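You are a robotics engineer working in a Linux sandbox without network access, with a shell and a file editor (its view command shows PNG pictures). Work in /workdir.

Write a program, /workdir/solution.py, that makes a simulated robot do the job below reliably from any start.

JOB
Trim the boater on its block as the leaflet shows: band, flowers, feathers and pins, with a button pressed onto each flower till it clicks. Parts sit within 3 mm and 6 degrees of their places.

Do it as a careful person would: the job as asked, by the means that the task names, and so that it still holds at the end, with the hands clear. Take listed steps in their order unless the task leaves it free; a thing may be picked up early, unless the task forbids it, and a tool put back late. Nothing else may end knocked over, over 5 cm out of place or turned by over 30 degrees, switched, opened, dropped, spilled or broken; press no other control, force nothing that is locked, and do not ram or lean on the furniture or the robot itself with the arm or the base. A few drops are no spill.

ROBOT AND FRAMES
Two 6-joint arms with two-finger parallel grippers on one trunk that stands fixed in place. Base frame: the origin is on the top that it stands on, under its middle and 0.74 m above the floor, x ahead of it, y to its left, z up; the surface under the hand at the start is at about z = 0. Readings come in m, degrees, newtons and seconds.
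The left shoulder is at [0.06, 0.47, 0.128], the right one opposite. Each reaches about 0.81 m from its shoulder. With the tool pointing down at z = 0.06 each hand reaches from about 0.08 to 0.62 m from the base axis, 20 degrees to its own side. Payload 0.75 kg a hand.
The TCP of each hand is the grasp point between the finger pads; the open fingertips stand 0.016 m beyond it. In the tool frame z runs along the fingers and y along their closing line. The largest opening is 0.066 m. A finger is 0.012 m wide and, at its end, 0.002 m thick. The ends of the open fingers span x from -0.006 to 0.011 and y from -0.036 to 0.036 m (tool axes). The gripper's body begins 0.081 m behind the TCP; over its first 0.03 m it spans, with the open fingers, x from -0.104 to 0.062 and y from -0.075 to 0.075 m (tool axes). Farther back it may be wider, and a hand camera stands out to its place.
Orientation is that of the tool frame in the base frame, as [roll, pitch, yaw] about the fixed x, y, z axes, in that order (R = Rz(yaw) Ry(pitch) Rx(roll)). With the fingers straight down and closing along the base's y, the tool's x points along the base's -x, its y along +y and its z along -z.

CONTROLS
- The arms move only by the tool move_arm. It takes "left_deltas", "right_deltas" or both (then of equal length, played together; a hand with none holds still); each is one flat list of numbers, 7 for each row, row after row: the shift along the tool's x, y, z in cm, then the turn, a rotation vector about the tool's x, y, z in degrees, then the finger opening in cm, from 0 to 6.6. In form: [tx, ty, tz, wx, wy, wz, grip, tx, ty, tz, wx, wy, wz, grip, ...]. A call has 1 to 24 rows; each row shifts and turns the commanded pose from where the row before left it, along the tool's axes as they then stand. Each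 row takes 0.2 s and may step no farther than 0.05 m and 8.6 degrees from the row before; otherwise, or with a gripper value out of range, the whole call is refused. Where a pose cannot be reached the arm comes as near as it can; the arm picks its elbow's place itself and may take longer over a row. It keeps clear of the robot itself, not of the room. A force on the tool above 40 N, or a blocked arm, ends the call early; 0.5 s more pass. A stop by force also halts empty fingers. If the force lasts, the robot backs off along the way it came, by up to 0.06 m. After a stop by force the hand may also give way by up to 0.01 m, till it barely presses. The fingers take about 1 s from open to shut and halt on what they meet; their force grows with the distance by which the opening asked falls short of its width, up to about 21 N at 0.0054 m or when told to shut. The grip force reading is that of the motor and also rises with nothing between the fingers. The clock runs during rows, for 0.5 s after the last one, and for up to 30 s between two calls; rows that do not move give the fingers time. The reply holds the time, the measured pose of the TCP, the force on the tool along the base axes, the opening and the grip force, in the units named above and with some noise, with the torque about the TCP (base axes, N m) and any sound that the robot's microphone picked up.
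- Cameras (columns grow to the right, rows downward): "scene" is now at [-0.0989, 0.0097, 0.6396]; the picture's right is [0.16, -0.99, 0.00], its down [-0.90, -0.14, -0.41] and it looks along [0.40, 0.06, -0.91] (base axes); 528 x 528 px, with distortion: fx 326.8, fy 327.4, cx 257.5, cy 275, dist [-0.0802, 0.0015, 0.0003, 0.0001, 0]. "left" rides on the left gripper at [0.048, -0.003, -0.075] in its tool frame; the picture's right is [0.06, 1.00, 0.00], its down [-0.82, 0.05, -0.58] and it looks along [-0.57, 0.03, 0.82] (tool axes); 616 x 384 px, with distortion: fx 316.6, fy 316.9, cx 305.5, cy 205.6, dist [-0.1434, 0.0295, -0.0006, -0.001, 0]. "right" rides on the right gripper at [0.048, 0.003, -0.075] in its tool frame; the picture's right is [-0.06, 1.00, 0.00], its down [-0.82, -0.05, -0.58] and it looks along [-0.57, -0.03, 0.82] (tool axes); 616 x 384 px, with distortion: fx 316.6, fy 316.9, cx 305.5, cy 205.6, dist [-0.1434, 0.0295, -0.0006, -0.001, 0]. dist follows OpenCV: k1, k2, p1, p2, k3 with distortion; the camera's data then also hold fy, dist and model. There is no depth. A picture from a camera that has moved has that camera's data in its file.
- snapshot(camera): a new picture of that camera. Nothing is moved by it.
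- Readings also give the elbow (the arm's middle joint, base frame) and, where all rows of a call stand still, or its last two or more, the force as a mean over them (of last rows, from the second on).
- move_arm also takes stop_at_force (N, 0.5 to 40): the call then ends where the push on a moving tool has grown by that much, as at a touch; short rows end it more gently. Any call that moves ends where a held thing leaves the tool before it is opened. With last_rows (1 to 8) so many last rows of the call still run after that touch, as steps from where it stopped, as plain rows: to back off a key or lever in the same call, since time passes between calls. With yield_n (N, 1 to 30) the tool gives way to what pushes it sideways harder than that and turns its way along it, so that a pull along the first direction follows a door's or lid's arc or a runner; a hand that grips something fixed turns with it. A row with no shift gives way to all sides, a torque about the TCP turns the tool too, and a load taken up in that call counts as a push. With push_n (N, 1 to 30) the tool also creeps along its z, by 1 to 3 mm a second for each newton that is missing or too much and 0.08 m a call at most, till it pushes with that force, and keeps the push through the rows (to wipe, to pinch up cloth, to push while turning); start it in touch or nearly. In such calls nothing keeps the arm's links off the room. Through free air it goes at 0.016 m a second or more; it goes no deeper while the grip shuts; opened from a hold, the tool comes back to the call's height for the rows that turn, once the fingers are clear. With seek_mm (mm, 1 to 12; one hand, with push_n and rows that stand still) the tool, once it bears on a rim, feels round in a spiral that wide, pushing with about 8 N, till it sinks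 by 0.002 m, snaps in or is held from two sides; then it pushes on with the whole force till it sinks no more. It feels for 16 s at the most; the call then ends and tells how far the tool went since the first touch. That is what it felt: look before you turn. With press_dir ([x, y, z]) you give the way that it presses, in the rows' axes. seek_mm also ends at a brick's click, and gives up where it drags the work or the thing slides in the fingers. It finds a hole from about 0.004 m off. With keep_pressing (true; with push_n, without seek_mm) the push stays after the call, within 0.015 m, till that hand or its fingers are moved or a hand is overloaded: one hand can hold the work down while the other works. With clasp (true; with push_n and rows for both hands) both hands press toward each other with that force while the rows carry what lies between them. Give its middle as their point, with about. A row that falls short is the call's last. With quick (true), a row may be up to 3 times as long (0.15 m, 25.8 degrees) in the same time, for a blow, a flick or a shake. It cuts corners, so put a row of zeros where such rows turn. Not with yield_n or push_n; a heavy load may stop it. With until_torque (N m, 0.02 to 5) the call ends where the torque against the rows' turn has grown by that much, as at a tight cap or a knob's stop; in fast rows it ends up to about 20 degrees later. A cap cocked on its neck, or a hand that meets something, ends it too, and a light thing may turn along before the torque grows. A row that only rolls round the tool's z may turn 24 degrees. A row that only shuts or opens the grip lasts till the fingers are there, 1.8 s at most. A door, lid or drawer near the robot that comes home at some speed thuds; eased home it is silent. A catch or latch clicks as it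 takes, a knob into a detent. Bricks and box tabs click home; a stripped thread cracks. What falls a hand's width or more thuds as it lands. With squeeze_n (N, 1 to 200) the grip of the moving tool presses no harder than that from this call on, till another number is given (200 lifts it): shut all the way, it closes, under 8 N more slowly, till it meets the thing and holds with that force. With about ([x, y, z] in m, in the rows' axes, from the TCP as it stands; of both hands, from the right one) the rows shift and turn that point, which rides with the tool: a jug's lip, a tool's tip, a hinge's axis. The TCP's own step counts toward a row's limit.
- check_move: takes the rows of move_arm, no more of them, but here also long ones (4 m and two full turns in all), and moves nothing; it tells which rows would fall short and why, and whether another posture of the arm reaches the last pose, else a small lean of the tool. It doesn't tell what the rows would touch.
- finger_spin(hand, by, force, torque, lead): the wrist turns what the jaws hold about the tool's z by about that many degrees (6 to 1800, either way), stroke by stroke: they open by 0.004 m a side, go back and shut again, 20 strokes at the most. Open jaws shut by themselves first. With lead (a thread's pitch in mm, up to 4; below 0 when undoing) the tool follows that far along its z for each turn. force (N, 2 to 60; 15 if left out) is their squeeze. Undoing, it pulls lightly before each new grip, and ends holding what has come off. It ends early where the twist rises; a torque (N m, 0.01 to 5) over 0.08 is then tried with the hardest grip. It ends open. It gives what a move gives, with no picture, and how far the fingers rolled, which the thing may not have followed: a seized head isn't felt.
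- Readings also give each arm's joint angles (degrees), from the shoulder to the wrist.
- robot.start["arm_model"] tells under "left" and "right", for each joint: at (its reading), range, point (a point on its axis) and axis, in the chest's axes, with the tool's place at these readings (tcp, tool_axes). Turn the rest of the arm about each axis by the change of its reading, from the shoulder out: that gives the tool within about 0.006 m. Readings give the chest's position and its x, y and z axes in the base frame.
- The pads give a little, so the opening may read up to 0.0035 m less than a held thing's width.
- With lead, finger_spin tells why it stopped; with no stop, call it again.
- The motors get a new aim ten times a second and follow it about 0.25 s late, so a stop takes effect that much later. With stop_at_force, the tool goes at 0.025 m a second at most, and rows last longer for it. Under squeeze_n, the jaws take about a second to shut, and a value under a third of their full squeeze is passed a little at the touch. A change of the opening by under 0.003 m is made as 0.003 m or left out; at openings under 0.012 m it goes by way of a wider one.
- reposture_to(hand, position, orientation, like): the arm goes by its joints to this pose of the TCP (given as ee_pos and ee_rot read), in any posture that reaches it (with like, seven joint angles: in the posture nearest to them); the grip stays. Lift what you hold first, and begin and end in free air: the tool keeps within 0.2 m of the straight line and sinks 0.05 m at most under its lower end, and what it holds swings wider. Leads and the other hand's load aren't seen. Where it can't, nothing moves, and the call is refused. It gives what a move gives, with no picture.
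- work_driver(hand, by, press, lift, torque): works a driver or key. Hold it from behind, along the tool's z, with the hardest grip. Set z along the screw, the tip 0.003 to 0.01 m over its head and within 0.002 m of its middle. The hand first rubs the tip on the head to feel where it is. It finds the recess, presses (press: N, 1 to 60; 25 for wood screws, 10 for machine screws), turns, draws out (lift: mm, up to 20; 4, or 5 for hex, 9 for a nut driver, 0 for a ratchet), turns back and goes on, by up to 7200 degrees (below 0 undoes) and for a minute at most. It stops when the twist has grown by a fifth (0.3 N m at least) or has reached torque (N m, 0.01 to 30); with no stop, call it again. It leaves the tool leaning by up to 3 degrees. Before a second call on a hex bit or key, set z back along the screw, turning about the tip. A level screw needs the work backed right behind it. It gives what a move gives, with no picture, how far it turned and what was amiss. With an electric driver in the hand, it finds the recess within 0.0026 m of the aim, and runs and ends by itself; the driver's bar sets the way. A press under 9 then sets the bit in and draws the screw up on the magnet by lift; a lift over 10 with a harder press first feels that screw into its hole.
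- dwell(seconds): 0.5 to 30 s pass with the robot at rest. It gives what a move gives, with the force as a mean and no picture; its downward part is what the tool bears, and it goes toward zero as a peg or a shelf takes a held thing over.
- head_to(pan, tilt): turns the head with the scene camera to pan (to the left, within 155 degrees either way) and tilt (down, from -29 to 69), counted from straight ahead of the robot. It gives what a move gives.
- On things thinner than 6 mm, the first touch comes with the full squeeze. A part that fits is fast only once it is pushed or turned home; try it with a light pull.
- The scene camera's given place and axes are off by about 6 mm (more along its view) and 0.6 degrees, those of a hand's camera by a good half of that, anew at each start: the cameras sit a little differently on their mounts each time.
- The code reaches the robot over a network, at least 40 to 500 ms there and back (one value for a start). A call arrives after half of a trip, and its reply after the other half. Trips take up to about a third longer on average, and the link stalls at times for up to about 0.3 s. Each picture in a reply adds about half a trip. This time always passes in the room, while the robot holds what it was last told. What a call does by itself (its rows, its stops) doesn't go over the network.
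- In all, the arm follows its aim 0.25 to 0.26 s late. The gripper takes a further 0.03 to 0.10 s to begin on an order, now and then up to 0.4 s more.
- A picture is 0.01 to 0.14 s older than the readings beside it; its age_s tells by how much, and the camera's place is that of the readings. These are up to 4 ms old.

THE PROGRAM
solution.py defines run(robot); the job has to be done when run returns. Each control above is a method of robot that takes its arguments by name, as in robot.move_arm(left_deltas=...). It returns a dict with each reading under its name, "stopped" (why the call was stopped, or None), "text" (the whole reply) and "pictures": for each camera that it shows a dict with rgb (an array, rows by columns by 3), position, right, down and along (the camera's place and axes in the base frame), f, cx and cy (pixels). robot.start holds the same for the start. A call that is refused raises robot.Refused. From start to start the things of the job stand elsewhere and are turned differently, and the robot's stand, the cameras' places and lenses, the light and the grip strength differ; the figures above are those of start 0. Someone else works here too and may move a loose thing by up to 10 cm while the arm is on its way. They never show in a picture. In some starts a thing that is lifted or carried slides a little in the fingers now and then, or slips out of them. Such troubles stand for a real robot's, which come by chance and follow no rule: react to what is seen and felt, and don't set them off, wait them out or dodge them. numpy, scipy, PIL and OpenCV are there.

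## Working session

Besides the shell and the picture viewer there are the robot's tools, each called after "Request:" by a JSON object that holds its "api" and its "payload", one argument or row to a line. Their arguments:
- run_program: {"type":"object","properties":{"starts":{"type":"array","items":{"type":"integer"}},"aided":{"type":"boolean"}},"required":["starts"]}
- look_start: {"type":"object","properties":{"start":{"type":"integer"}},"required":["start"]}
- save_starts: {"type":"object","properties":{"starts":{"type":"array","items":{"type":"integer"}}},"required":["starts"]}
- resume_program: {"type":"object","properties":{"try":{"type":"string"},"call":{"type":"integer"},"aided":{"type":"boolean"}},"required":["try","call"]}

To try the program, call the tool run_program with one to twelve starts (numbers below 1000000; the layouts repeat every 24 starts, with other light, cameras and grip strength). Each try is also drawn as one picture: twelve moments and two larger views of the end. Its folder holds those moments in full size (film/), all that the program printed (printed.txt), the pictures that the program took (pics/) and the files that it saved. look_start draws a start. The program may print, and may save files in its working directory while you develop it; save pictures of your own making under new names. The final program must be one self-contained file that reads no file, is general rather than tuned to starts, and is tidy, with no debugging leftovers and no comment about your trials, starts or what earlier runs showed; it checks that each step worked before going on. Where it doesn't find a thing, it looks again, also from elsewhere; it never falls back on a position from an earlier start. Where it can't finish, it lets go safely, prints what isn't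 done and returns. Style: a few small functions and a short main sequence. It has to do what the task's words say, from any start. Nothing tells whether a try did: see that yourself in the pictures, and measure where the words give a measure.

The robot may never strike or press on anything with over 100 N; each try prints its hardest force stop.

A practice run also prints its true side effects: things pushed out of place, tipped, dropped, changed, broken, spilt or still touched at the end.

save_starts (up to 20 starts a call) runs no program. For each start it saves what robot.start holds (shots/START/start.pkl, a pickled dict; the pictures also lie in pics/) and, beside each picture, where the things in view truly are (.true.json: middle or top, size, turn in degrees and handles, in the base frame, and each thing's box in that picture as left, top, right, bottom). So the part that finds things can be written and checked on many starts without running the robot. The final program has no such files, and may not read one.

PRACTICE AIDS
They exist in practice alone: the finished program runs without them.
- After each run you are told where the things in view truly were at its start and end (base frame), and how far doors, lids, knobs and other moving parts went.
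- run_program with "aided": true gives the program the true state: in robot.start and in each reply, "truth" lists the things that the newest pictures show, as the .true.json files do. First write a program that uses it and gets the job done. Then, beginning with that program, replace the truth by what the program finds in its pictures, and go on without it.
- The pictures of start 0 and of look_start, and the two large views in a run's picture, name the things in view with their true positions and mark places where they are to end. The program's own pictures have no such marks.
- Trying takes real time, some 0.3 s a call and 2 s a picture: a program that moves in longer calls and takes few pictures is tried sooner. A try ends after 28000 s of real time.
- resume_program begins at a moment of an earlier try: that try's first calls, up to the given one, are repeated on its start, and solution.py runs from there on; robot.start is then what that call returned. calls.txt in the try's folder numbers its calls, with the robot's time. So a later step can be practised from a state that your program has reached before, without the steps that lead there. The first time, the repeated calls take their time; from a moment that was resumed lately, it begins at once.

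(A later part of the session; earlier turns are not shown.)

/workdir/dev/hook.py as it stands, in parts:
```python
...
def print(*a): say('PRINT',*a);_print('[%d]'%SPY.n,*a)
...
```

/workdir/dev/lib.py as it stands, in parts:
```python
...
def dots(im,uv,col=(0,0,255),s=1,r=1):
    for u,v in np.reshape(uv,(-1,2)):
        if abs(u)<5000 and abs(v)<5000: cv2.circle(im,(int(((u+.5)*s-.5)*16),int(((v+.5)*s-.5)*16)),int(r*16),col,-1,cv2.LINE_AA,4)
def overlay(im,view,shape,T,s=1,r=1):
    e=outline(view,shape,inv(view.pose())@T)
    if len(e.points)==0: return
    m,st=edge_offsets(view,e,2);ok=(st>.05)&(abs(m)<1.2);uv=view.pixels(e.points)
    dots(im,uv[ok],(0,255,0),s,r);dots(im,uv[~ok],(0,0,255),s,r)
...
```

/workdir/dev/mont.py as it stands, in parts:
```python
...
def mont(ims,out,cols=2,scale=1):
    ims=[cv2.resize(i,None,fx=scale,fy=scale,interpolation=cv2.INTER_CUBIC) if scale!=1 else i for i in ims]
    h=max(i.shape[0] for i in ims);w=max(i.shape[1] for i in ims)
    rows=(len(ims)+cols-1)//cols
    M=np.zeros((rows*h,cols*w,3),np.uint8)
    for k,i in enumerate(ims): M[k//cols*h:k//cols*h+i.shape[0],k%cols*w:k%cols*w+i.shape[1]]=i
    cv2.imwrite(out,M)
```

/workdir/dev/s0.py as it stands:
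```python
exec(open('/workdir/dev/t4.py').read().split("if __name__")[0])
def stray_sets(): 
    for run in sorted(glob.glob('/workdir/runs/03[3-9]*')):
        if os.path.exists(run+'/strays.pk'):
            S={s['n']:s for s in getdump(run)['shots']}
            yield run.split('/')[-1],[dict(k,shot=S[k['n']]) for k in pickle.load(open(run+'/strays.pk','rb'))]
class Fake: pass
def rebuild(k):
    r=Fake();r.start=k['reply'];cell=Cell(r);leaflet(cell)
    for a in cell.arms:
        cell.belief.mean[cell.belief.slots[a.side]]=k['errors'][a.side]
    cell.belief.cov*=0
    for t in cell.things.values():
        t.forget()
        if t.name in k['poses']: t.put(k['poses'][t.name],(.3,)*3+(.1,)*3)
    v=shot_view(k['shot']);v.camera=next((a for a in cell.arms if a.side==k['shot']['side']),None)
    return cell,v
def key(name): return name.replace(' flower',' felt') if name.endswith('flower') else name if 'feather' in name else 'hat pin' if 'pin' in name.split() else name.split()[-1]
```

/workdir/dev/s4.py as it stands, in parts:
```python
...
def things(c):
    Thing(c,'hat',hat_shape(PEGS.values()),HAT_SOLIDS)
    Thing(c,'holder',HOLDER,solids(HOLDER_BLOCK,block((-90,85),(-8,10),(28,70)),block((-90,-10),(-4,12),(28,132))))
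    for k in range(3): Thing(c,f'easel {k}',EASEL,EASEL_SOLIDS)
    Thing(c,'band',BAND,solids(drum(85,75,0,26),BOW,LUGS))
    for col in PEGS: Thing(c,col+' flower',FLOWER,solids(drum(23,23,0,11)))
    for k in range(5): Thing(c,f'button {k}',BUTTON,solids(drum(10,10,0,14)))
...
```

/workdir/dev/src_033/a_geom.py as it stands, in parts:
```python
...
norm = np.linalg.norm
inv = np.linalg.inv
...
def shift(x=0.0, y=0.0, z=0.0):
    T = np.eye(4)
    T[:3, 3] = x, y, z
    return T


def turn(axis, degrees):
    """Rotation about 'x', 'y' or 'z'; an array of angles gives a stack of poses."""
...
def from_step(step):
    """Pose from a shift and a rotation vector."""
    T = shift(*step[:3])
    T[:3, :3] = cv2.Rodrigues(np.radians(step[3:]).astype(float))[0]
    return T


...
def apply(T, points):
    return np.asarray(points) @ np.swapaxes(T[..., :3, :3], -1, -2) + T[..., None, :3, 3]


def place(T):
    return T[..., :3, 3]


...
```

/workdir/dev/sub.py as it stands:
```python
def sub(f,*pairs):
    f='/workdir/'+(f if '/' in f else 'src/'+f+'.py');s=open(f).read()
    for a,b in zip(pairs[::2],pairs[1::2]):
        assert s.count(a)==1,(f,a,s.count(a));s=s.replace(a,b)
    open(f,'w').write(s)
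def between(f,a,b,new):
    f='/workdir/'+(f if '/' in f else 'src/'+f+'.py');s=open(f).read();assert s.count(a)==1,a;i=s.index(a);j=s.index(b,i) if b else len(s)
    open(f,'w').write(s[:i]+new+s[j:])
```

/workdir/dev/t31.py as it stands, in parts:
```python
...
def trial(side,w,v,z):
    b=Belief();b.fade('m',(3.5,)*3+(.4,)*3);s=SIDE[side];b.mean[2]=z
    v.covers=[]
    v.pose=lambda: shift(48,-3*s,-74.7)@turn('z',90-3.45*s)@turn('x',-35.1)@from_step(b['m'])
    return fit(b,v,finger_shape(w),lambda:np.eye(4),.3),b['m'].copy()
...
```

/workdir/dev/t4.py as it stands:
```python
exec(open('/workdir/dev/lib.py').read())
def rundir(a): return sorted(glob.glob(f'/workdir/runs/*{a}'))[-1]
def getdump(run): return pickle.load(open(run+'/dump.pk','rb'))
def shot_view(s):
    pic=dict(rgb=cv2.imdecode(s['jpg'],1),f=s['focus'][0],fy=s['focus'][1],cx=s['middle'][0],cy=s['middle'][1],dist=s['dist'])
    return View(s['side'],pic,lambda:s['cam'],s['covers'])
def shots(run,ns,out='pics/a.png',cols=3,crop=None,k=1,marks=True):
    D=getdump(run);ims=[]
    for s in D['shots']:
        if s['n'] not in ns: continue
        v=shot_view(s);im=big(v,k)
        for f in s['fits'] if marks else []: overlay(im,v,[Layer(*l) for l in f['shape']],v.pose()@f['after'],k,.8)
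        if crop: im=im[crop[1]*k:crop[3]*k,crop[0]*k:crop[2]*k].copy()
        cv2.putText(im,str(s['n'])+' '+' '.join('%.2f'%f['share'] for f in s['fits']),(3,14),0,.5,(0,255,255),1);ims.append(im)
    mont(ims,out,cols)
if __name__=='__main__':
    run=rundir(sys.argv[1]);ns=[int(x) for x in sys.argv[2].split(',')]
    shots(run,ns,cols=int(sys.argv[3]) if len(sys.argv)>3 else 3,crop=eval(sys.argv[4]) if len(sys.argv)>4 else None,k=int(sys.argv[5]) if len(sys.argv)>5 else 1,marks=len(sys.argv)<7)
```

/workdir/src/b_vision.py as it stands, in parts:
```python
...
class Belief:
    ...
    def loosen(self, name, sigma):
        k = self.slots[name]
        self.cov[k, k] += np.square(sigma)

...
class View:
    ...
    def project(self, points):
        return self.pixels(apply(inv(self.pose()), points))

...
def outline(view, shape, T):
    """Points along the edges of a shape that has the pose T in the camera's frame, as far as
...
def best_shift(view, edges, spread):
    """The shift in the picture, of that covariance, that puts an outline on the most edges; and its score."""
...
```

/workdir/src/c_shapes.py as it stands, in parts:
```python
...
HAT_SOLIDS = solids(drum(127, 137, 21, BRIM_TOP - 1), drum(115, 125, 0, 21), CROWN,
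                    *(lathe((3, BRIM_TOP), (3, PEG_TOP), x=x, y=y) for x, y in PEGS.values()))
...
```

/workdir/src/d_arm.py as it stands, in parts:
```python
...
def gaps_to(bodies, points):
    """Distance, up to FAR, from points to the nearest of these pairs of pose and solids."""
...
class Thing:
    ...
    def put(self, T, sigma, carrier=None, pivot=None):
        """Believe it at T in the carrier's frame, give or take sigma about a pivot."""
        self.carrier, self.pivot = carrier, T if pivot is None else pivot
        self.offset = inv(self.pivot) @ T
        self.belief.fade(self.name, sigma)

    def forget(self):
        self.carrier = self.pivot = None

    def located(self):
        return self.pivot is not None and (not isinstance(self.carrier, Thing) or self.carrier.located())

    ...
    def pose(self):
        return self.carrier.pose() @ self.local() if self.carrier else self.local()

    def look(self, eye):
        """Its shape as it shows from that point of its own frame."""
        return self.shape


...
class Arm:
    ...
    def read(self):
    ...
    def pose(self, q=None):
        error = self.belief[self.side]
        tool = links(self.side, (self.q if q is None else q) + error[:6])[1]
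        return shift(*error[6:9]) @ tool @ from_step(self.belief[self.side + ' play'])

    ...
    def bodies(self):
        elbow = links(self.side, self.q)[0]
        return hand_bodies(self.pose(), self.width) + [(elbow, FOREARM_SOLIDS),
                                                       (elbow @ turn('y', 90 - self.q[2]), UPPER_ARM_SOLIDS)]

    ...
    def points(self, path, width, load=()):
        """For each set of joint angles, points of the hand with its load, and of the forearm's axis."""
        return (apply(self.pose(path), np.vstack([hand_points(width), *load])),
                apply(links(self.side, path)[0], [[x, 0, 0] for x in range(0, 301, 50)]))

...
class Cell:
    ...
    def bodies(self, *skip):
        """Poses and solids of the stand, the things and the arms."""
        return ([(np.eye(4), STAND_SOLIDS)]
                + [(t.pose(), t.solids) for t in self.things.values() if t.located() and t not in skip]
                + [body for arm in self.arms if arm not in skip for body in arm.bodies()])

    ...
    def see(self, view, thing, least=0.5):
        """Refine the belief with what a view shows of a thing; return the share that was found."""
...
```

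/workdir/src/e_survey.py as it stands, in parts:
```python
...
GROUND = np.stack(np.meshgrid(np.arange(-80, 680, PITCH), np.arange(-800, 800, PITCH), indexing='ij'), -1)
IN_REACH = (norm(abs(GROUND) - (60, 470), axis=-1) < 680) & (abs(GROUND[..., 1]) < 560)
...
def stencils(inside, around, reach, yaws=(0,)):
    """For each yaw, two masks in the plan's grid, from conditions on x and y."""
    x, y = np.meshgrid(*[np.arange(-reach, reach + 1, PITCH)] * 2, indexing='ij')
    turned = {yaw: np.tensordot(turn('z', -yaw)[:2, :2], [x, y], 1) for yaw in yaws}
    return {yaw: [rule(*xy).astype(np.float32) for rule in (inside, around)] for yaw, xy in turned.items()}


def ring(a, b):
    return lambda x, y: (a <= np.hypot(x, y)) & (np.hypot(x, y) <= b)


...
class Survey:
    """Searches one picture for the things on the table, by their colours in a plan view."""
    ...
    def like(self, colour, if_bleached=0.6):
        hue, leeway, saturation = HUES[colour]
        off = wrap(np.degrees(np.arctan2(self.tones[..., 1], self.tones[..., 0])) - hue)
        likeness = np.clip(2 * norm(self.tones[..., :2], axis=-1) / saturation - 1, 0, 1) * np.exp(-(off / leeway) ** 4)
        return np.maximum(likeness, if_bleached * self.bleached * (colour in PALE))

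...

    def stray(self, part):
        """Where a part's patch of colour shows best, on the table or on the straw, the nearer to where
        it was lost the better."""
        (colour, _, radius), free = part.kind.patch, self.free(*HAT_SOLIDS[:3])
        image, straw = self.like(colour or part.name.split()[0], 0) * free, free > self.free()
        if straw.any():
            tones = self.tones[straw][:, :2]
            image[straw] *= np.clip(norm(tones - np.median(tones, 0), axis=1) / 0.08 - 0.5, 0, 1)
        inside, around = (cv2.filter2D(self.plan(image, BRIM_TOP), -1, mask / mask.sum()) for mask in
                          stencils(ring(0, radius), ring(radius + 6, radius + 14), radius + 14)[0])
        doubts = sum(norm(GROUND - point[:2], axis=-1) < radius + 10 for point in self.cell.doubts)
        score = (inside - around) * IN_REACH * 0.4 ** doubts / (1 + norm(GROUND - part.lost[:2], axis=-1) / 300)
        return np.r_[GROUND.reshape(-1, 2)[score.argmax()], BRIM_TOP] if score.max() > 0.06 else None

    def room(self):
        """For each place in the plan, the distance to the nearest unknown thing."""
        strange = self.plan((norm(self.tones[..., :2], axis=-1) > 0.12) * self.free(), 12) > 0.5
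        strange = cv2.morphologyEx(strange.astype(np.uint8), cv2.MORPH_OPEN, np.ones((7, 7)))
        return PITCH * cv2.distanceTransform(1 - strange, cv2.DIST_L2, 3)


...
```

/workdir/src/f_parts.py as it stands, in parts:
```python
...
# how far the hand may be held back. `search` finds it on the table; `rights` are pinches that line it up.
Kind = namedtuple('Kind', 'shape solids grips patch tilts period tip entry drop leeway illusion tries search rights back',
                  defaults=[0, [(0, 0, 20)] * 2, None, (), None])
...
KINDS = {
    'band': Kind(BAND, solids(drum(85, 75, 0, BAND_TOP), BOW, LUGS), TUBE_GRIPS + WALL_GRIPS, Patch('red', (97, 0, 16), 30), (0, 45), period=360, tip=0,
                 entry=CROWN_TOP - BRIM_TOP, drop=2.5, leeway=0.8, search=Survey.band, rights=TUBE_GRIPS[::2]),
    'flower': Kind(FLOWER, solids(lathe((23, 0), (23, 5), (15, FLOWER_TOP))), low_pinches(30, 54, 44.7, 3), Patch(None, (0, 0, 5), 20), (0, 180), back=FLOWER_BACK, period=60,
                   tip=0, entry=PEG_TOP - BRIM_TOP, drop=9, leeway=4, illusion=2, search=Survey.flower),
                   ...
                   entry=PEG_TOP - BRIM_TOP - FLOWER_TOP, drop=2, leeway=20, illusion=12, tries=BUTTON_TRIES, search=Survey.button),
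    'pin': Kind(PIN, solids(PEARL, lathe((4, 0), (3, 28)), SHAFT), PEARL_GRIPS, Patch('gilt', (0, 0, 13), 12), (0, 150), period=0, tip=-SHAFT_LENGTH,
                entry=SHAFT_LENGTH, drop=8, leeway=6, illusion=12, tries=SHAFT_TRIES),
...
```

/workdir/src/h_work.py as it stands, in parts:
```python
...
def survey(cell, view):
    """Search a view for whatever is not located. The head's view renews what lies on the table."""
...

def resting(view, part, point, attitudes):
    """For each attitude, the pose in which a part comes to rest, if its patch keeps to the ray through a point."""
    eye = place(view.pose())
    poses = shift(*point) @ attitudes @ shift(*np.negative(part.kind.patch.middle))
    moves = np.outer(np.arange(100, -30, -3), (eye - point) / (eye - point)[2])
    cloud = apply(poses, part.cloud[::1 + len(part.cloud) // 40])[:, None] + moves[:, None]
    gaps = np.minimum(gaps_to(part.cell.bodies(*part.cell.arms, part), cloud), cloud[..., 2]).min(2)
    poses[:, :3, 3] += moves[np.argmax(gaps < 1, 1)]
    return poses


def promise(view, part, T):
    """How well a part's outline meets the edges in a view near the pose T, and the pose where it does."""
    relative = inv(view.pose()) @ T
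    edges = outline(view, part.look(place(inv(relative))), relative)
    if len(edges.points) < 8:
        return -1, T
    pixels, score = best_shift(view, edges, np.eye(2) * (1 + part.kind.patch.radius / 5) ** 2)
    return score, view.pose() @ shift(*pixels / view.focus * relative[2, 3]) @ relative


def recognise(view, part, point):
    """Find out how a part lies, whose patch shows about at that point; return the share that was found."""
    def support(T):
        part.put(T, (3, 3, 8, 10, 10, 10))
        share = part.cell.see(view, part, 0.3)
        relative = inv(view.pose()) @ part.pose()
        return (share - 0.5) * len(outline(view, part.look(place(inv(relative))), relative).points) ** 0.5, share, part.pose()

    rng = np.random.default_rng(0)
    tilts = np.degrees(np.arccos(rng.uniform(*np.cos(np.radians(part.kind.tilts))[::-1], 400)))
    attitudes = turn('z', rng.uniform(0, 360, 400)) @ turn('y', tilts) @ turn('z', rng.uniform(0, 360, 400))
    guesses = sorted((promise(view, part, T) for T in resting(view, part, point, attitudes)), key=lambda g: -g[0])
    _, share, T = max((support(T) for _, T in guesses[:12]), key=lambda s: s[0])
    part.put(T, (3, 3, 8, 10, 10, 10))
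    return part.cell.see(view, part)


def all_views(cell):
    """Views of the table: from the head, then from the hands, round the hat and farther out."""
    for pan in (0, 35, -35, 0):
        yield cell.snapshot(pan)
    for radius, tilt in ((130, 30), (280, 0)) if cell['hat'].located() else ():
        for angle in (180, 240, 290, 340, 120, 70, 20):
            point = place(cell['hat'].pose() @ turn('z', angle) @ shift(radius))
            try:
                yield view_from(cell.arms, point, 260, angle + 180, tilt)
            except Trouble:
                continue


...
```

View /workdir/pics/b.png

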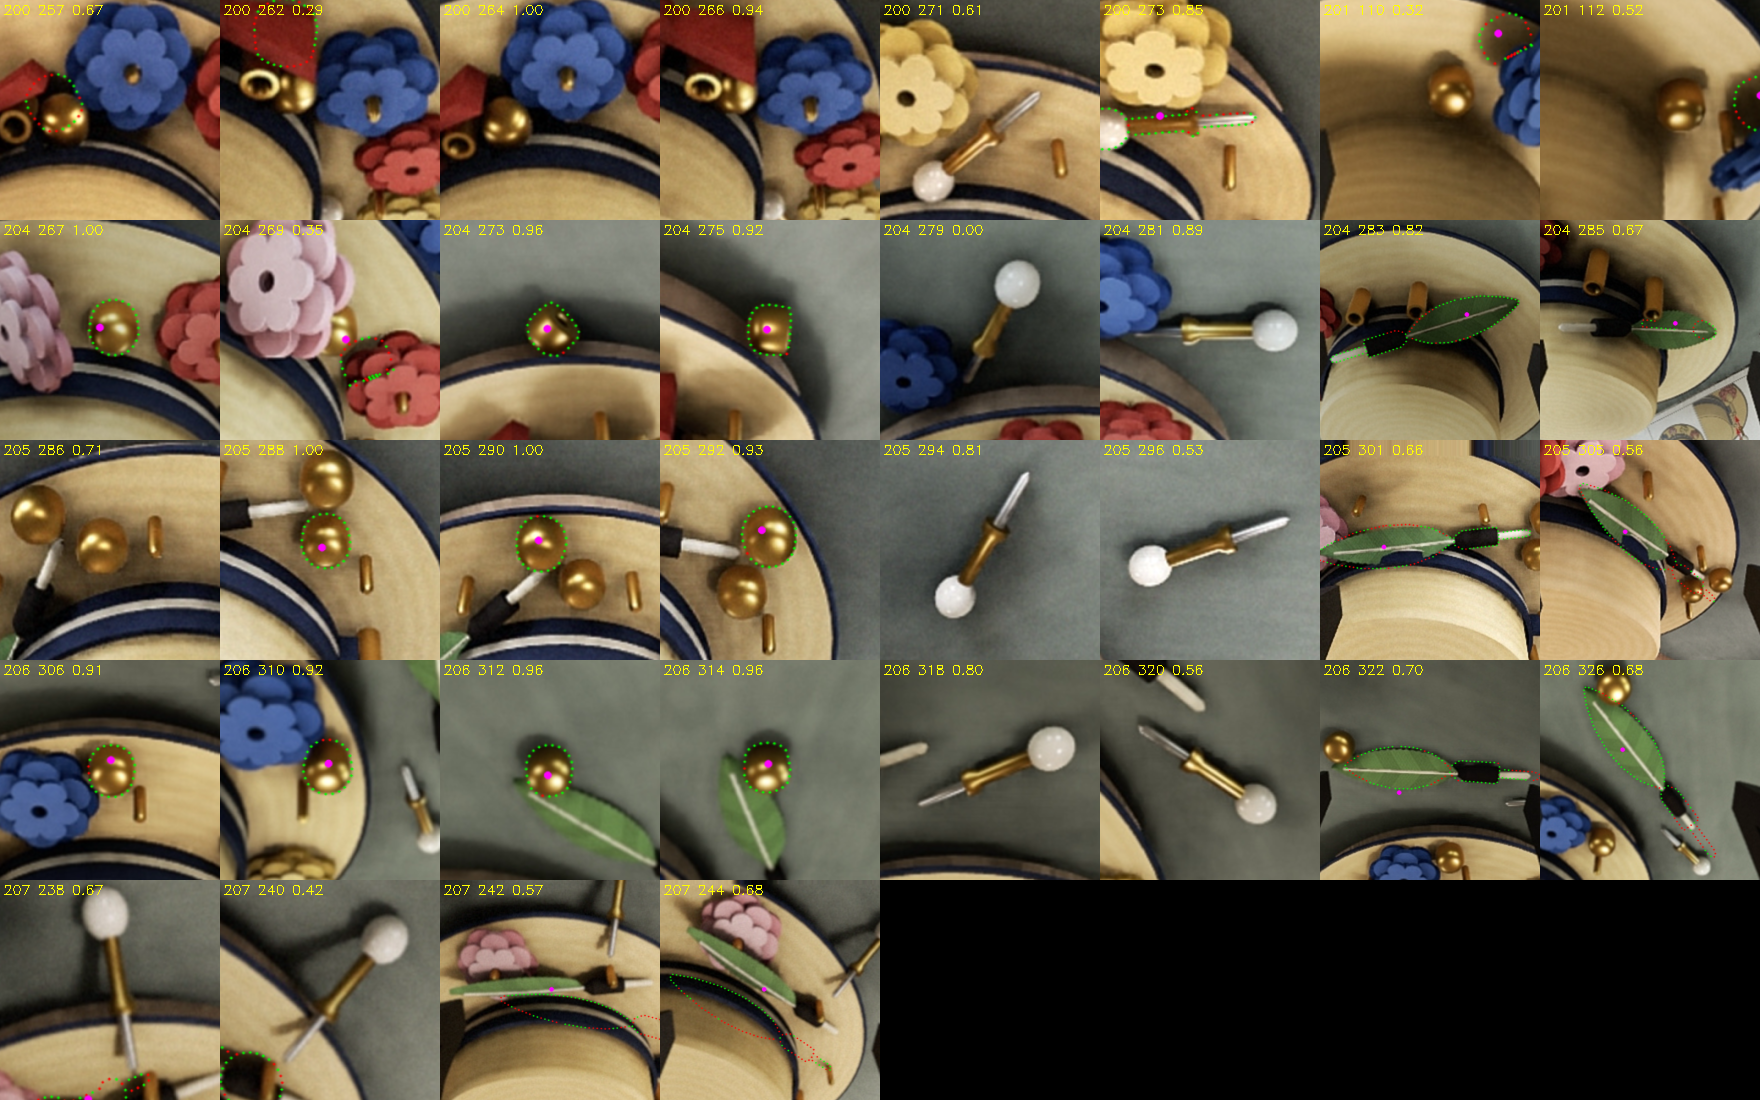

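```bash
cd /workdir; python3 - <<'P'
exec(open('dev/sub.py').read())
between('h_work','def resting(view','def all_views(cell):','''def resting(view, part, point, attitudes):
    """For each attitude, the pose in which a part comes to rest, if its patch keeps to the ray through a point."""
    eye = place(view.pose())
    poses = shift(*point) @ attitudes @ shift(*np.negative(part.kind.patch.middle))
    moves = np.outer(np.arange(100, -30, -2), (eye - point) / (eye - point)[2])
    cloud = apply(poses, part.cloud[::1 + len(part.cloud) // 40])[:, None] + moves[:, None]
    gaps = np.minimum(gaps_to(part.cell.bodies(*part.cell.arms, part), cloud), cloud[..., 2]).min(2)
    poses[:, :3, 3] += moves[np.argmax(gaps < 1, 1)]
    return poses


def edges_at(view, part, T):
    relative = inv(view.pose()) @ T
    return outline(view, part.look(place(inv(relative))), relative)


def likely_poses(view, part, point, attitudes, count):
    """The resting poses that promise most in a view, each moved to where it meets the most edges."""
    poses, ranked = resting(view, part, point, attitudes), []
    heights = apply(poses, [part.cloud.mean(0)])[:, 0, 2]
    for T, height in zip(poses, heights):
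        edges = edges_at(view, part, T)
        if len(edges.points) > 7:
            pixels, score = best_shift(view, edges, np.eye(2) * (2 + part.kind.patch.radius / 6) ** 2)
            move = view.pose()[:3, :2] @ (pixels / view.focus * edges.points[:, 2].mean())
            ranked.append((height / 200 - score, shift(*move) @ T))
    return [T for _, T in sorted(ranked, key=lambda pair: pair[0])[:count]]


def support(views, part, T, sigma):
    """Fit a part to all the views from the pose T; return how well they bear that out, and the pose."""
    part.put(T, sigma)
    for view in views * 2:
        part.belief.loosen(part.name, (1, 1, 1, 0, 0, 0) * np.sign(sigma[2] // 1))
        shares = [part.cell.see(view, part, 0.4)]
    counts = np.array([len(edges_at(view, part, part.pose()).points) for view in views])
    return (np.array(shares) - 0.5) @ counts / np.sqrt(counts.sum() + 1), part.pose()


''')
P
cat > dev/rec.py <<'P'
def support(views, part, T, tilting):
    """Fit a part to all the views from the pose T; return how well they bear that out, and the pose."""
    part.put(T, (3, 3, 3, tilting, tilting, 10))
    shares, counts = [], []
    for view in views + views[:1]:
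        part.belief.loosen(part.name, (1, 1, 1, 0, 0, 0))
        shares.append(part.cell.see(view, part, 0.4))
        counts.append(len(edges_at(view, part, part.pose()).points) * (shares[-1] > 0))
    share = np.dot(shares[1:], counts[1:]) / (sum(counts[1:]) + 1)
    return (share - 0.5) * sum(counts[1:]) ** 0.5 * (1 if tilting > 1 else 1.15), share, part.pose()

def recognise(views, part):
    rng, trials = np.random.default_rng(0), []
    for k, view in enumerate(views):
        part.forget()
        point = Survey(part.cell, view).stray(part)
        view.point=point
        if point is not None:
            tilts = np.degrees(np.arccos(rng.uniform(*np.cos(np.radians(part.kind.tilts))[::-1], 300)))
            anyhow = turn('z', rng.uniform(0, 360, 300)) @ turn('y', tilts) @ turn('z', rng.uniform(0, 360, 300))
            level = turn('z', np.arange(0, part.kind.period or 1, 6))
            for attitudes, count, tilting in ((anyhow, 7, 12), (level, 2, 0.1)):
                trials += [support(views[k:] + views[:k], part, T, tilting) for T in likely_poses(view, part, point, attitudes, count)]
    _, share, T = max(trials, key=lambda trial: trial[0], default=(0, 0, np.eye(4)))
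    part.put(T, (2, 2, 2, 4, 4, 4))
    return share
P
cat > dev/s1.py <<'P'
exec(open('dev/s0.py').read());exec(open('dev/rec.py').read())
MID={'band':(4.4,0,13),'flower':(0,0,5.5),'button':(0,0,7),'pin':(0,0,10.3),'feather':(0,1.4,41.5)}
ims=[];only=sys.argv[1].split(',') if len(sys.argv)>1 else None
for r,K in stray_sets():
  names={k['what'][0]:k['what'][1] for k in K if isinstance(k['what'],tuple)}
  for name,c in names.items():
    kind=name.split()[-1];ks=[k for k in K if isinstance(k['what'],tuple) and k['what'][0]==name];k=ks[0]
    if only and kind not in only: continue
    cell,v=rebuild(k);views=[v]+[rebuild(x)[1] for x in ks[1:]]
    for x in views: x.camera=cell.arms[0]
    cell.bodies=lambda *skip:[(t.pose(),t.solids) for t in cell.things.values() if t.located() and t not in skip]
    hat=[t for t in k['truth'] if 'boater' in t['name']][0];g=np.r_[(place(cell['hat'].pose())-np.array(hat['centre'])*1e3)[:2],0]
    for o,oc in names.items():
        if 'button' in o and norm(oc-c)>1: cell[o].put(shift(*oc+g-(0,0,7)),np.ones(6))
    p=cell[name];p.forget();p.lost=c+g+(10,-10,0)
    t=min((t for t in k['truth'] if key(name) in t['name']),key=lambda t:norm(np.array(t['centre'])*1e3-c),default=None)
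    t0=time.time();sh=recognise(views,p);T=p.pose();d=apply(T,[MID[kind]])[0]-c-g
    print(r[-3:],k['n'],name[:3],kind,'share %.2f'%sh,'off',d.round(0),'tilt %d true %s'%(np.degrees(np.arccos(np.clip(T[2,2],-1,1))),t and t['tilt']),'%.0fs'%(time.time()-t0))
    if sh<.8 or norm(d)>4:
      for v in views:
        im=big(v,2);overlay(im,v,p.look(place(inv(T)@v.pose())),T,2,1)
        if v.point is not None: dots(im,v.project([v.point]),(255,0,255),2,4)
        h={'band':300,'feather':220}.get(kind,130)
        im=cv2.resize(cv2.getRectSubPix(im,(2*h,2*h),tuple(map(float,2*v.project([c+g])[0]))),(220,220),interpolation=cv2.INTER_AREA)
        cv2.putText(im,'%s %d %.2f'%(r[-3:],k['n'],sh),(3,14),0,.45,(0,255,255),1);ims.append(im)
mont(ims,'pics/%s.png'%(sys.argv[2] if len(sys.argv)>2 else 'a'),8)
P
(python3 dev/s1.py flower,band,button a > /tmp/a.txt 2>&1 &  python3 dev/s1.py pin,feather b > /tmp/b.txt 2>&1; wait); cat /tmp/a.txt /tmp/b.txt; python3 -c "
import cv2,numpy as np
a,b=cv2.imread('pics/a.png'),cv2.imread('pics/b.png');w=max(a.shape[1],b.shape[1]);cv2.imwrite('pics/a.png',np.vstack([np.pad(x,((0,0),(0,w-x.shape[1]),(0,0))) for x in (a,b)]))"
```

```text
200 243 red flower share 0.94 off [-1. -0.  1.] tilt 0 true 0 38s
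200 247 pin flower share 0.94 off [-0.  0.  1.] tilt 0 true 0 24s
200 253 yel flower share 0.94 off [-1.  0.  1.] tilt 0 true 0 32s
200 257 red button share 0.63 off [  7. -16.  -0.] tilt 0 true 63 14s
200 264 blu button share 0.97 off [-30. -59. -28.] tilt 0 true 63 10s
201 106 blu flower share 0.97 off [-2.  0.  1.] tilt 33 true 33 36s
201 110 blu button share 0.63 off [-24. -20.   3.] tilt 0 true 0 11s
204 253 yel flower share 0.44 off [  5. -23.  -5.] tilt 140 true 129 33s
204 259 pin flower share 0.87 off [-0.  1.  1.] tilt 52 true 52 24s
204 263 blu flower share 0.99 off [-1.  0.  2.] tilt 0 true 0 17s
204 267 red button share 0.73 off [ 1.  0. -0.] tilt 0 true 0 8s
204 273 blu button share 0.87 off [ 1.  0. -1.] tilt 87 true 90 4s
205 276 yel flower share 0.93 off [-1.  2.  1.] tilt 0 true 0 15s
205 280 pin flower share 0.61 off [-1.  1. -1.] tilt 18 true 19 16s
205 286 red button share 0.94 off [ 0.  1. -2.] tilt 73 true 0 7s
205 290 blu button share 0.98 off [ 1.  1. -1.] tilt 0 true 0 6s
206 291 pin flower share 0.93 off [0. 0. 1.] tilt 0 true 0 17s
206 295 blu flower share 0.96 off [-1. -0.  1.] tilt 0 true 0 20s
206 299 red flower share 0.97 off [ 1. -0.  1.] tilt 20 true 20 20s
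206 306 red button share 0.90 off [ 0.  1. -0.] tilt 0 true 0 6s
206 312 blu button share 0.94 off [ 1.  1. -0.] tilt 0 true 0 3s
200 271 fir pin share 0.85 off [ 1. -0. -0.] tilt 86 true 86 14s
204 279 fir pin share 0.52 off [ 14. -37.  28.] tilt 9 true 86 14s
204 283 gre feather share 0.46 off [-26.   7. -15.] tilt 121 true 116 33s
205 294 fir pin share 0.89 off [1. 1. 1.] tilt 86 true 86 10s
205 301 gre feather share 0.74 off [-1. -0. -0.] tilt 80 true 83 37s
206 318 fir pin share 0.57 off [ 98. -69.  42.] tilt 67 true 86 18s
206 322 gre feather share 0.79 off [ 0. -0. -1.] tilt 89 true 88 30s
207 238 fir pin share 0.56 off [ 33. -36.  23.] tilt 65 true 121 15s
207 242 gre feather share 0.64 off [ 27. -39.   3.] tilt 126 true 78 35s
```

View /workdir/pics/a.png

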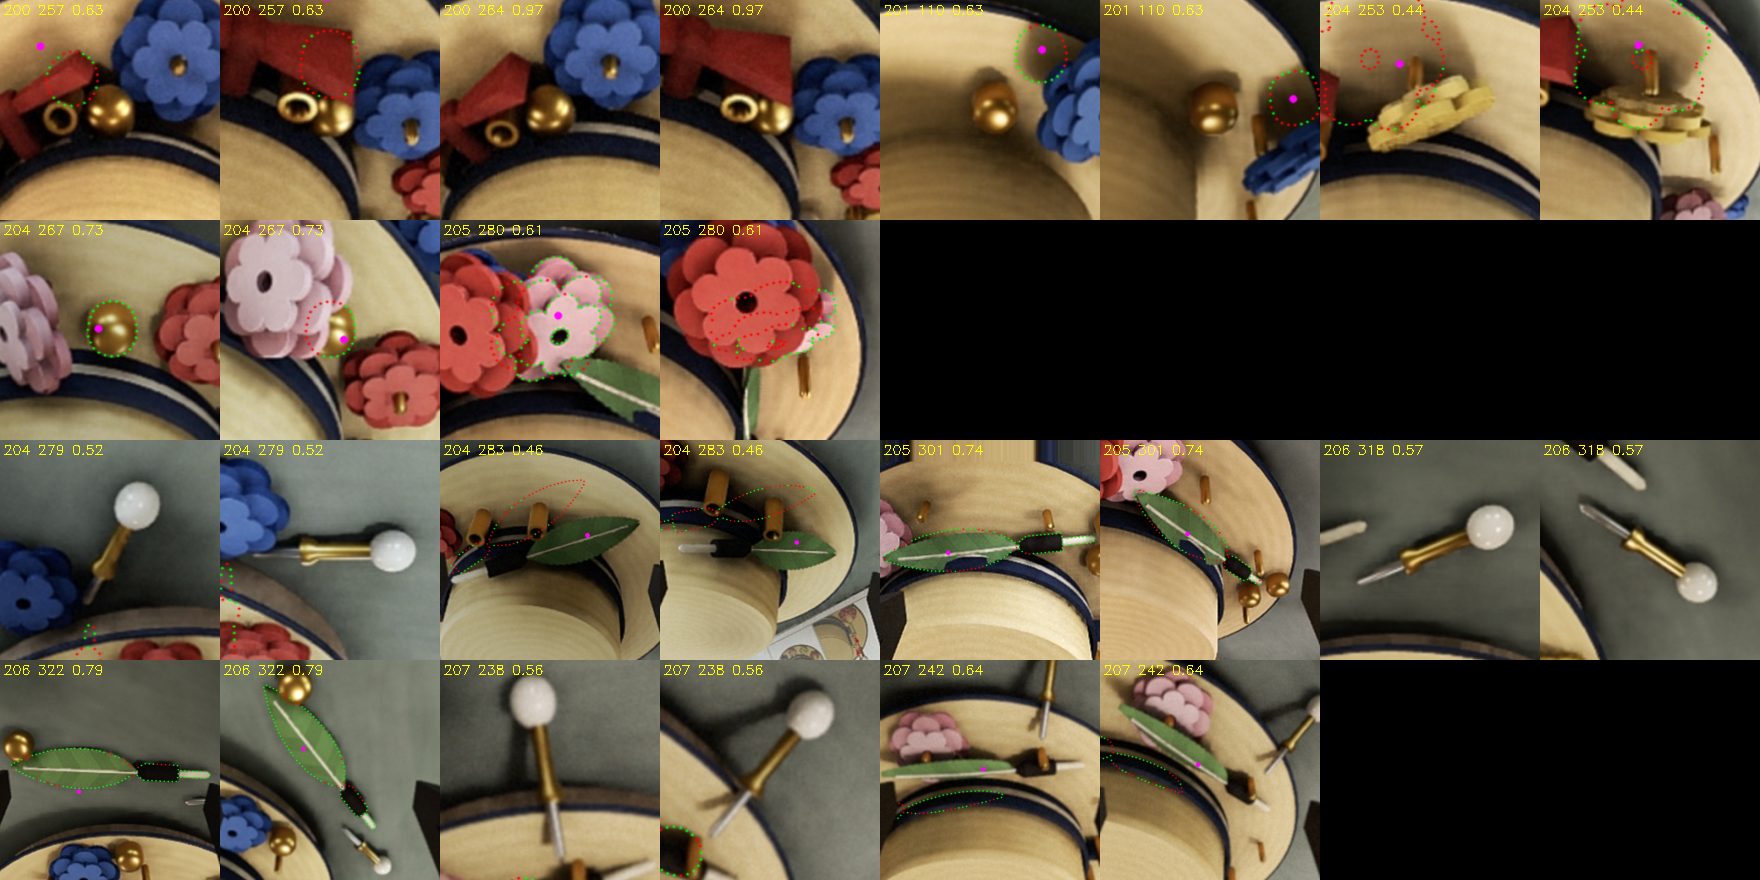

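```bash
cd /workdir; python3 - <<'P'
exec(open('dev/sub.py').read())
sub('e_survey','''            tones = self.tones[straw][:, :2]
            image[straw] *= np.clip(norm(tones - np.median(tones, 0), axis=1) / 0.08 - 0.5, 0, 1)
''','''            tones, blur = self.tones[straw][:, :2], lambda layer, sigma: cv2.GaussianBlur(layer, None, sigma)
            crisp = blur(abs(blur(self.tones[..., 2], 0.8) - blur(self.tones[..., 2], 2)), 2)[straw] / 0.025 - 0.6
            image[straw] *= np.clip(norm(tones - np.median(tones, 0), axis=1) / 0.08 - 0.3, 0, 1) * np.clip(crisp, 0, 1)
''')
between('h_work','def likely_poses(','def support(','''def likely_poses(view, part, point, attitudes):
    """Resting poses, each moved to where it meets the most edges in a view; the most promising first."""
    ranked = []
    for T in resting(view, part, point, attitudes):
        edges = edges_at(view, part, T)
        if len(edges.points) > 7:
            pixels, score = best_shift(view, edges, np.eye(2) * (2 + part.kind.patch.radius / 6) ** 2)
            move = view.pose()[:3, :2] @ (pixels / view.focus * edges.points[:, 2].mean())
            ranked.append((apply(T, part.cloud)[:, 2].mean() / 200 - score, shift(*move) @ T))
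    return [T for _, T in sorted(ranked, key=lambda pair: pair[0])]


''')
sub('dev/rec.py','''            for attitudes, count, tilting in ((anyhow, 7, 12), (level, 2, 0.1)):
                trials += [support(views[k:] + views[:k], part, T, tilting) for T in likely_poses(view, part, point, attitudes, count)]''',
'''            rough = likely_poses(view, part, point, anyhow)[:10]
            finer = [shift(*-place(T)) @ T @ from_step(np.r_[0, 0, 0, rng.normal(0, 8, 3)]) for T in rough * 12]
            guesses = [(T, 12) for T in rough[:4] + likely_poses(view, part, point, np.array(finer))[:4]]
            guesses += [(T, 0.1) for T in likely_poses(view, part, point, level)[:2]]
            trials += [support(views[k:] + views[:k], part, *guess) for guess in guesses]''')
P
cat > dev/s1.sh <<'P'
cd /workdir
(python3 dev/s1.py $1 a > /tmp/a.txt 2>&1 &  python3 dev/s1.py $2 b > /tmp/b.txt 2>&1; wait); cat /tmp/a.txt /tmp/b.txt | awk '{ if ($6<0.85 || $0 ~ /button|pin|feather/) print }'; python3 -c "
import cv2,numpy as np
a,b=cv2.imread('pics/a.png'),cv2.imread('pics/b.png');w=max(a.shape[1],b.shape[1]);cv2.imwrite('pics/a.png',np.vstack([np.pad(x,((0,0),(0,w-x.shape[1]),(0,0))) for x in (a,b)]))"
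P
bash dev/s1.sh flower,band pin,feather,button
```

```text
200 247 pin flower share 0.94 off [-0.  0.  1.] tilt 0 true 0 33s
204 253 yel flower share 0.61 off [11. -3.  5.] tilt 51 true 129 48s
204 259 pin flower share 0.66 off [ 3. -0. -7.] tilt 152 true 52 47s
205 280 pin flower share 0.61 off [-1.  1. -1.] tilt 18 true 19 23s
206 291 pin flower share 0.93 off [0. 0. 1.] tilt 0 true 0 26s
200 257 red button share 0.92 off [-33. -56. -33.] tilt 0 true 63 11s
200 264 blu button share 0.97 off [-30. -59. -28.] tilt 0 true 63 12s
200 271 fir pin share 0.86 off [-0. -1.  0.] tilt 87 true 86 17s
201 110 blu button share 0.98 off [-2. -1.  0.] tilt 0 true 0 16s
204 267 red button share 0.73 off [1. 1. 0.] tilt 0 true 0 17s
204 273 blu button share 0.88 off [ 1. -0. -0.] tilt 86 true 90 13s
204 279 fir pin share 0.89 off [1. 0. 1.] tilt 85 true 86 11s
204 283 gre feather share 0.52 off [ 39.   2. -12.] tilt 59 true 116 48s
205 286 red button share 0.98 off [ 1.  1. -1.] tilt 0 true 0 16s
205 290 blu button share 0.98 off [ 1.  1. -1.] tilt 0 true 0 17s
205 294 fir pin share 0.89 off [1. 1. 1.] tilt 86 true 86 10s
205 301 gre feather share 0.00 off [-212.   29.    6.] tilt 0 true 83 0s
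206 306 red button share 0.90 off [ 0.  1. -0.] tilt 0 true 0 15s
206 312 blu button share 0.94 off [ 1.  1. -0.] tilt 0 true 0 6s
206 318 fir pin share 0.92 off [ 1.  1. -1.] tilt 84 true 86 16s
206 322 gre feather share 0.80 off [-0. -1.  1.] tilt 85 true 88 35s
207 238 fir pin share 0.59 off [ 31. -31.  25.] tilt 96 true 121 23s
207 242 gre feather share 0.66 off [-8. -0. 10.] tilt 65 true 78 24s
```

View /workdir/pics/a.png

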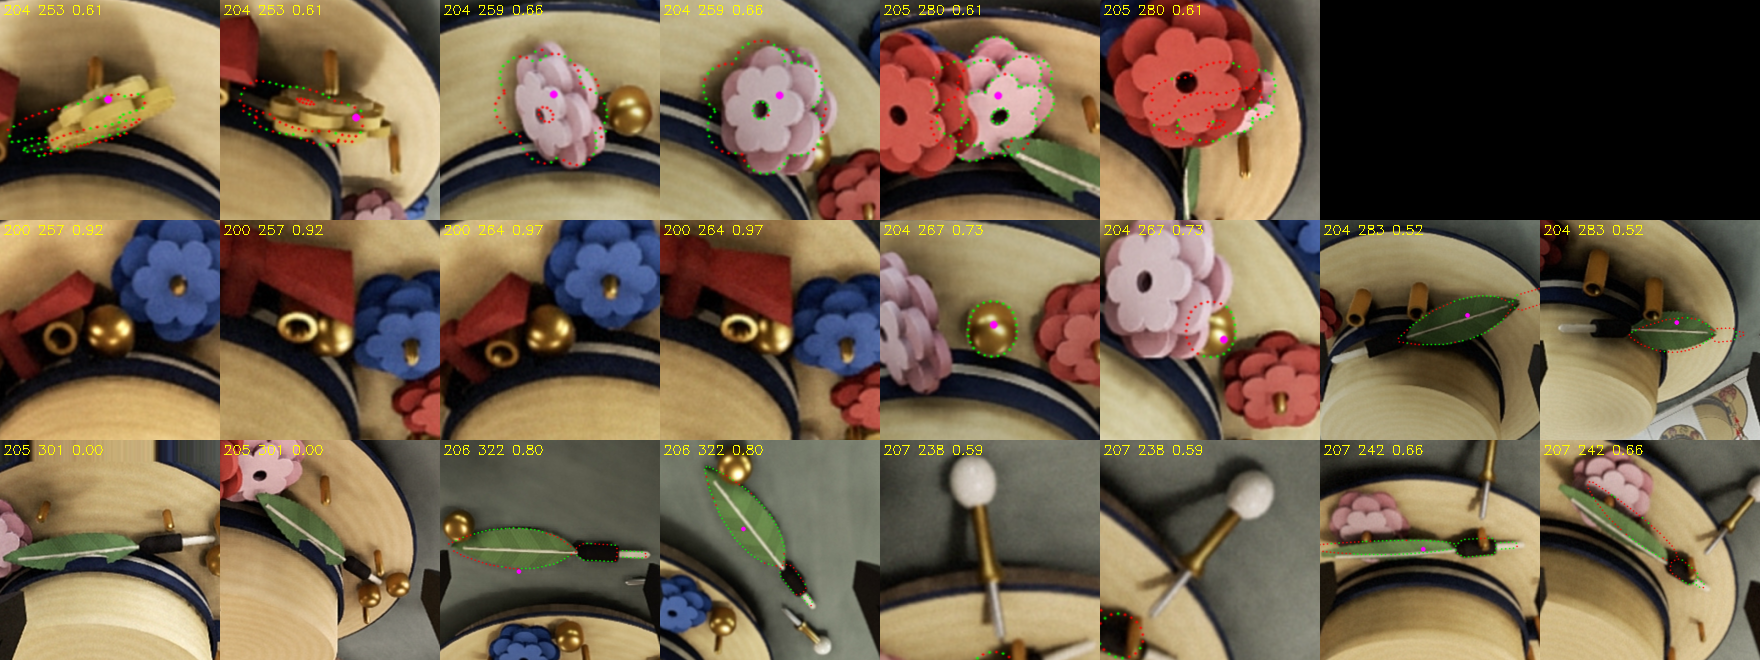

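```bash
cd /workdir; python3 - <<'P'
exec(open('dev/sub.py').read())
between('e_survey','    def stray(self','    def room(self):','''    def patch(self, part):
        """The pixels that may show a part's patch of colour, on the table or on the hat. What is coloured
        like the straw must stand out from it, and be crisper than a shadow."""
        colour, free = part.kind.patch.colour or part.name.split()[0], self.free(*HAT_SOLIDS[:3])
        image, straw = self.like(colour, 0) * free, free > self.free()
        if colour in ('yellow', 'gilt') and straw.any():
            tones, blur = self.tones[straw][:, :2], lambda layer, sigma: cv2.GaussianBlur(layer, None, sigma)
            crisp = blur(abs(blur(self.tones[..., 2], 0.8) - blur(self.tones[..., 2], 2)), 2)[straw] / 0.025 - 0.6
            image[straw] *= np.clip(norm(tones - np.median(tones, 0), axis=1) / 0.08 - 0.3, 0, 1) * np.clip(crisp, 0, 1)
        return image

''')
between('h_work','def resting(view','def all_views(cell):','')
open('src/f_strays.py','w').write('''# ---------------------------------------------------------------- parts that lie anyhow

def find_patch(views, part, heights):
    """The point at which the views agree best on a part's patch of colour, near to where it was last."""
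    surveys, radius, best, point = [Survey(part.cell, view) for view in views], part.kind.patch.radius, 0.05, None
    images = [survey.patch(part) for survey in surveys]
    inside, around = stencils(ring(0, radius), ring(radius + 6, radius + 14), radius + 14)[0]
    doubts = sum(norm(GROUND - doubt[:2], axis=-1) < radius + 10 for doubt in part.cell.doubts)
    weight = IN_REACH * 0.4 ** doubts / (1 + norm(GROUND - part.lost[:2], axis=-1) / 300)
    for height in heights:
        plan = np.mean([survey.plan(image, height) for survey, image in zip(surveys, images)], 0)
        score = weight * cv2.filter2D(plan ** 2, -1, inside / inside.sum() - around / around.sum())
        if score.max() > best:
            best, point = score.max(), np.r_[GROUND.reshape(-1, 2)[score.argmax()], height]
    return point


def edges_at(view, part, T):
    relative = inv(view.pose()) @ T
    return outline(view, part.look(place(inv(relative))), relative)


def promise(views, part, T):
    """How well a part's outlines meet the edges in the views if it is moved a little from T, and where to."""
    total, count = 0, 1
    for view in views:
        edges = edges_at(view, part, T)
        if len(edges.points) > 7:
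            pixels, score = best_shift(view, edges, np.eye(2) * (2 + part.kind.patch.radius / 8) ** 2)
            T = shift(*view.pose()[:3, :2] @ (pixels / view.focus * edges.points[:, 2].mean())) @ T
            total, count = total + score * len(edges.points), count + len(edges.points)
    return total / np.sqrt(count), T


def support(views, part, T, tilting):
    """Fit a part to the views from the pose T; return how well they bear that out, the share found and the pose."""
    part.put(T, (3, 3, 3, tilting, tilting, 10))
    shares = []
    for view in views * 2:
        part.belief.loosen(part.name, (1, 1, 1, 0, 0, 0))
        shares.append(part.cell.see(view, part, 0.4))
    shares = np.array(shares[len(views):])
    counts = np.array([len(edges_at(view, part, part.pose()).points) for view in views]) * (shares > 0)
    share = shares @ counts / (counts.sum() + 1)
    return (share - 0.4) * np.sqrt(counts.sum()) * (1 if tilting > 1 else 1.12), share, part.pose()


def recognise(views, part, point):
    """The pose of a part whose patch is about at that point, and the share of its outlines that shows. All
    attitudes are tried, at random and then more finely; in doubt, it is taken to stand upright."""
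    def likeliest(poses, count):
        return [T for _, T in sorted((promise(views, part, T) for T in poses), key=lambda pair: -pair[0])[:count]]

    rng, there, middle = np.random.default_rng(part.troubles), shift(*point), shift(*part.kind.patch.middle)
    tilts = np.degrees(np.arccos(rng.uniform(np.cos(np.radians(part.kind.tilt)), 1, 400)))
    anyhow = turn('z', rng.uniform(0, 360, 400)) @ turn('y', tilts) @ turn('z', rng.uniform(0, 360, 400))
    poses = likeliest(there @ anyhow @ inv(middle), 10)
    finer = [T @ middle @ from_step(np.r_[0, 0, 0, rng.normal(0, 8, 3)]) @ inv(middle) for T in poses * 12]
    level = there @ turn('z', np.arange(0, part.kind.period or 1, 6)) @ inv(middle)
    guesses = [(T, 12) for T in poses[:5] + likeliest(finer, 5)] + [(T, 0.1) for T in likeliest(level, 2)]
    return max((support(views, part, *guess) for guess in guesses), key=lambda trial: trial[0])[1:]
''')
s=open('src/f_parts.py').read().replace('patch tilts','patch tilt').replace(', (0, 45),',', 45,').replace(', (0, 180), back',', 180, back').replace(', (0, 150),',', 150,');open('src/f_parts.py','w').write(s)
sub('dev/s1.py',";exec(open('dev/rec.py').read())","","sh=recognise(views,p);T=p.pose()","pt=find_patch(views,p,range(5,120,5))\n    if pt is None: print(r,name,'nothing');continue\n    sh,T=recognise(views,p,pt)","        if v.point is not None: dots(im,v.project([v.point]),(255,0,255),2,4)","        dots(im,v.project([pt]),(255,0,255),2,4)")
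P
bash dev/s1.sh flower,band pin,feather,button
```

```text
200 247 pin flower share 0.93 off [ 1. -1.  0.] tilt 0 true 0 26s
200 253 yel flower share 0.63 off [2. 2. 0.] tilt 156 true 0 25s
204 259 pin flower share 0.90 off [-0. -0.  1.] tilt 52 true 52 33s
205 280 pin flower share 0.61 off [-1.  1. -1.] tilt 18 true 19 22s
206 291 pin flower share 0.93 off [ 2. -0. -0.] tilt 0 true 0 22s
200 257 red button share 0.65 off [-77.  35.   9.] tilt 63 true 63 7s
200 264 blu button share 0.94 off [-30. -59. -28.] tilt 0 true 63 6s
200 271 fir pin share 0.89 off [ 1. -0. -0.] tilt 86 true 86 12s
201 110 blu button share 0.96 off [-2. -0. -0.] tilt 0 true 0 7s
204 267 red button share 0.73 off [0. 0. 0.] tilt 0 true 0 8s
204 273 blu button share 0.90 off [ 1.  0. -1.] tilt 86 true 90 6s
204 279 fir pin share 0.88 off [0. 0. 0.] tilt 85 true 86 9s
204 283 gre feather share 0.64 off [-16. -10. -21.] tilt 80 true 116 25s
205 286 red button share 0.96 off [ 2.  1. -1.] tilt 0 true 0 8s
205 290 blu button share 0.98 off [ 1.  1. -1.] tilt 0 true 0 6s
205 294 fir pin share 0.86 off [ 2.  1. -0.] tilt 86 true 86 9s
205 301 gre feather share 0.78 off [15.  2. -7.] tilt 82 true 83 27s
206 306 red button share 0.90 off [ 0.  0. -0.] tilt 0 true 0 6s
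206 312 blu button share 0.94 off [ 1.  0. -0.] tilt 0 true 0 7s
206 318 fir pin share 0.92 off [ 1.  1. -1.] tilt 84 true 86 9s
206 322 gre feather share 0.79 off [ 1. -0. -3.] tilt 94 true 88 25s
207 238 fir pin share 0.70 off [ 60. -24.  -2.] tilt 77 true 121 8s
207 242 gre feather share 0.57 off [ 26. -24.  -1.] tilt 94 true 78 28s
```

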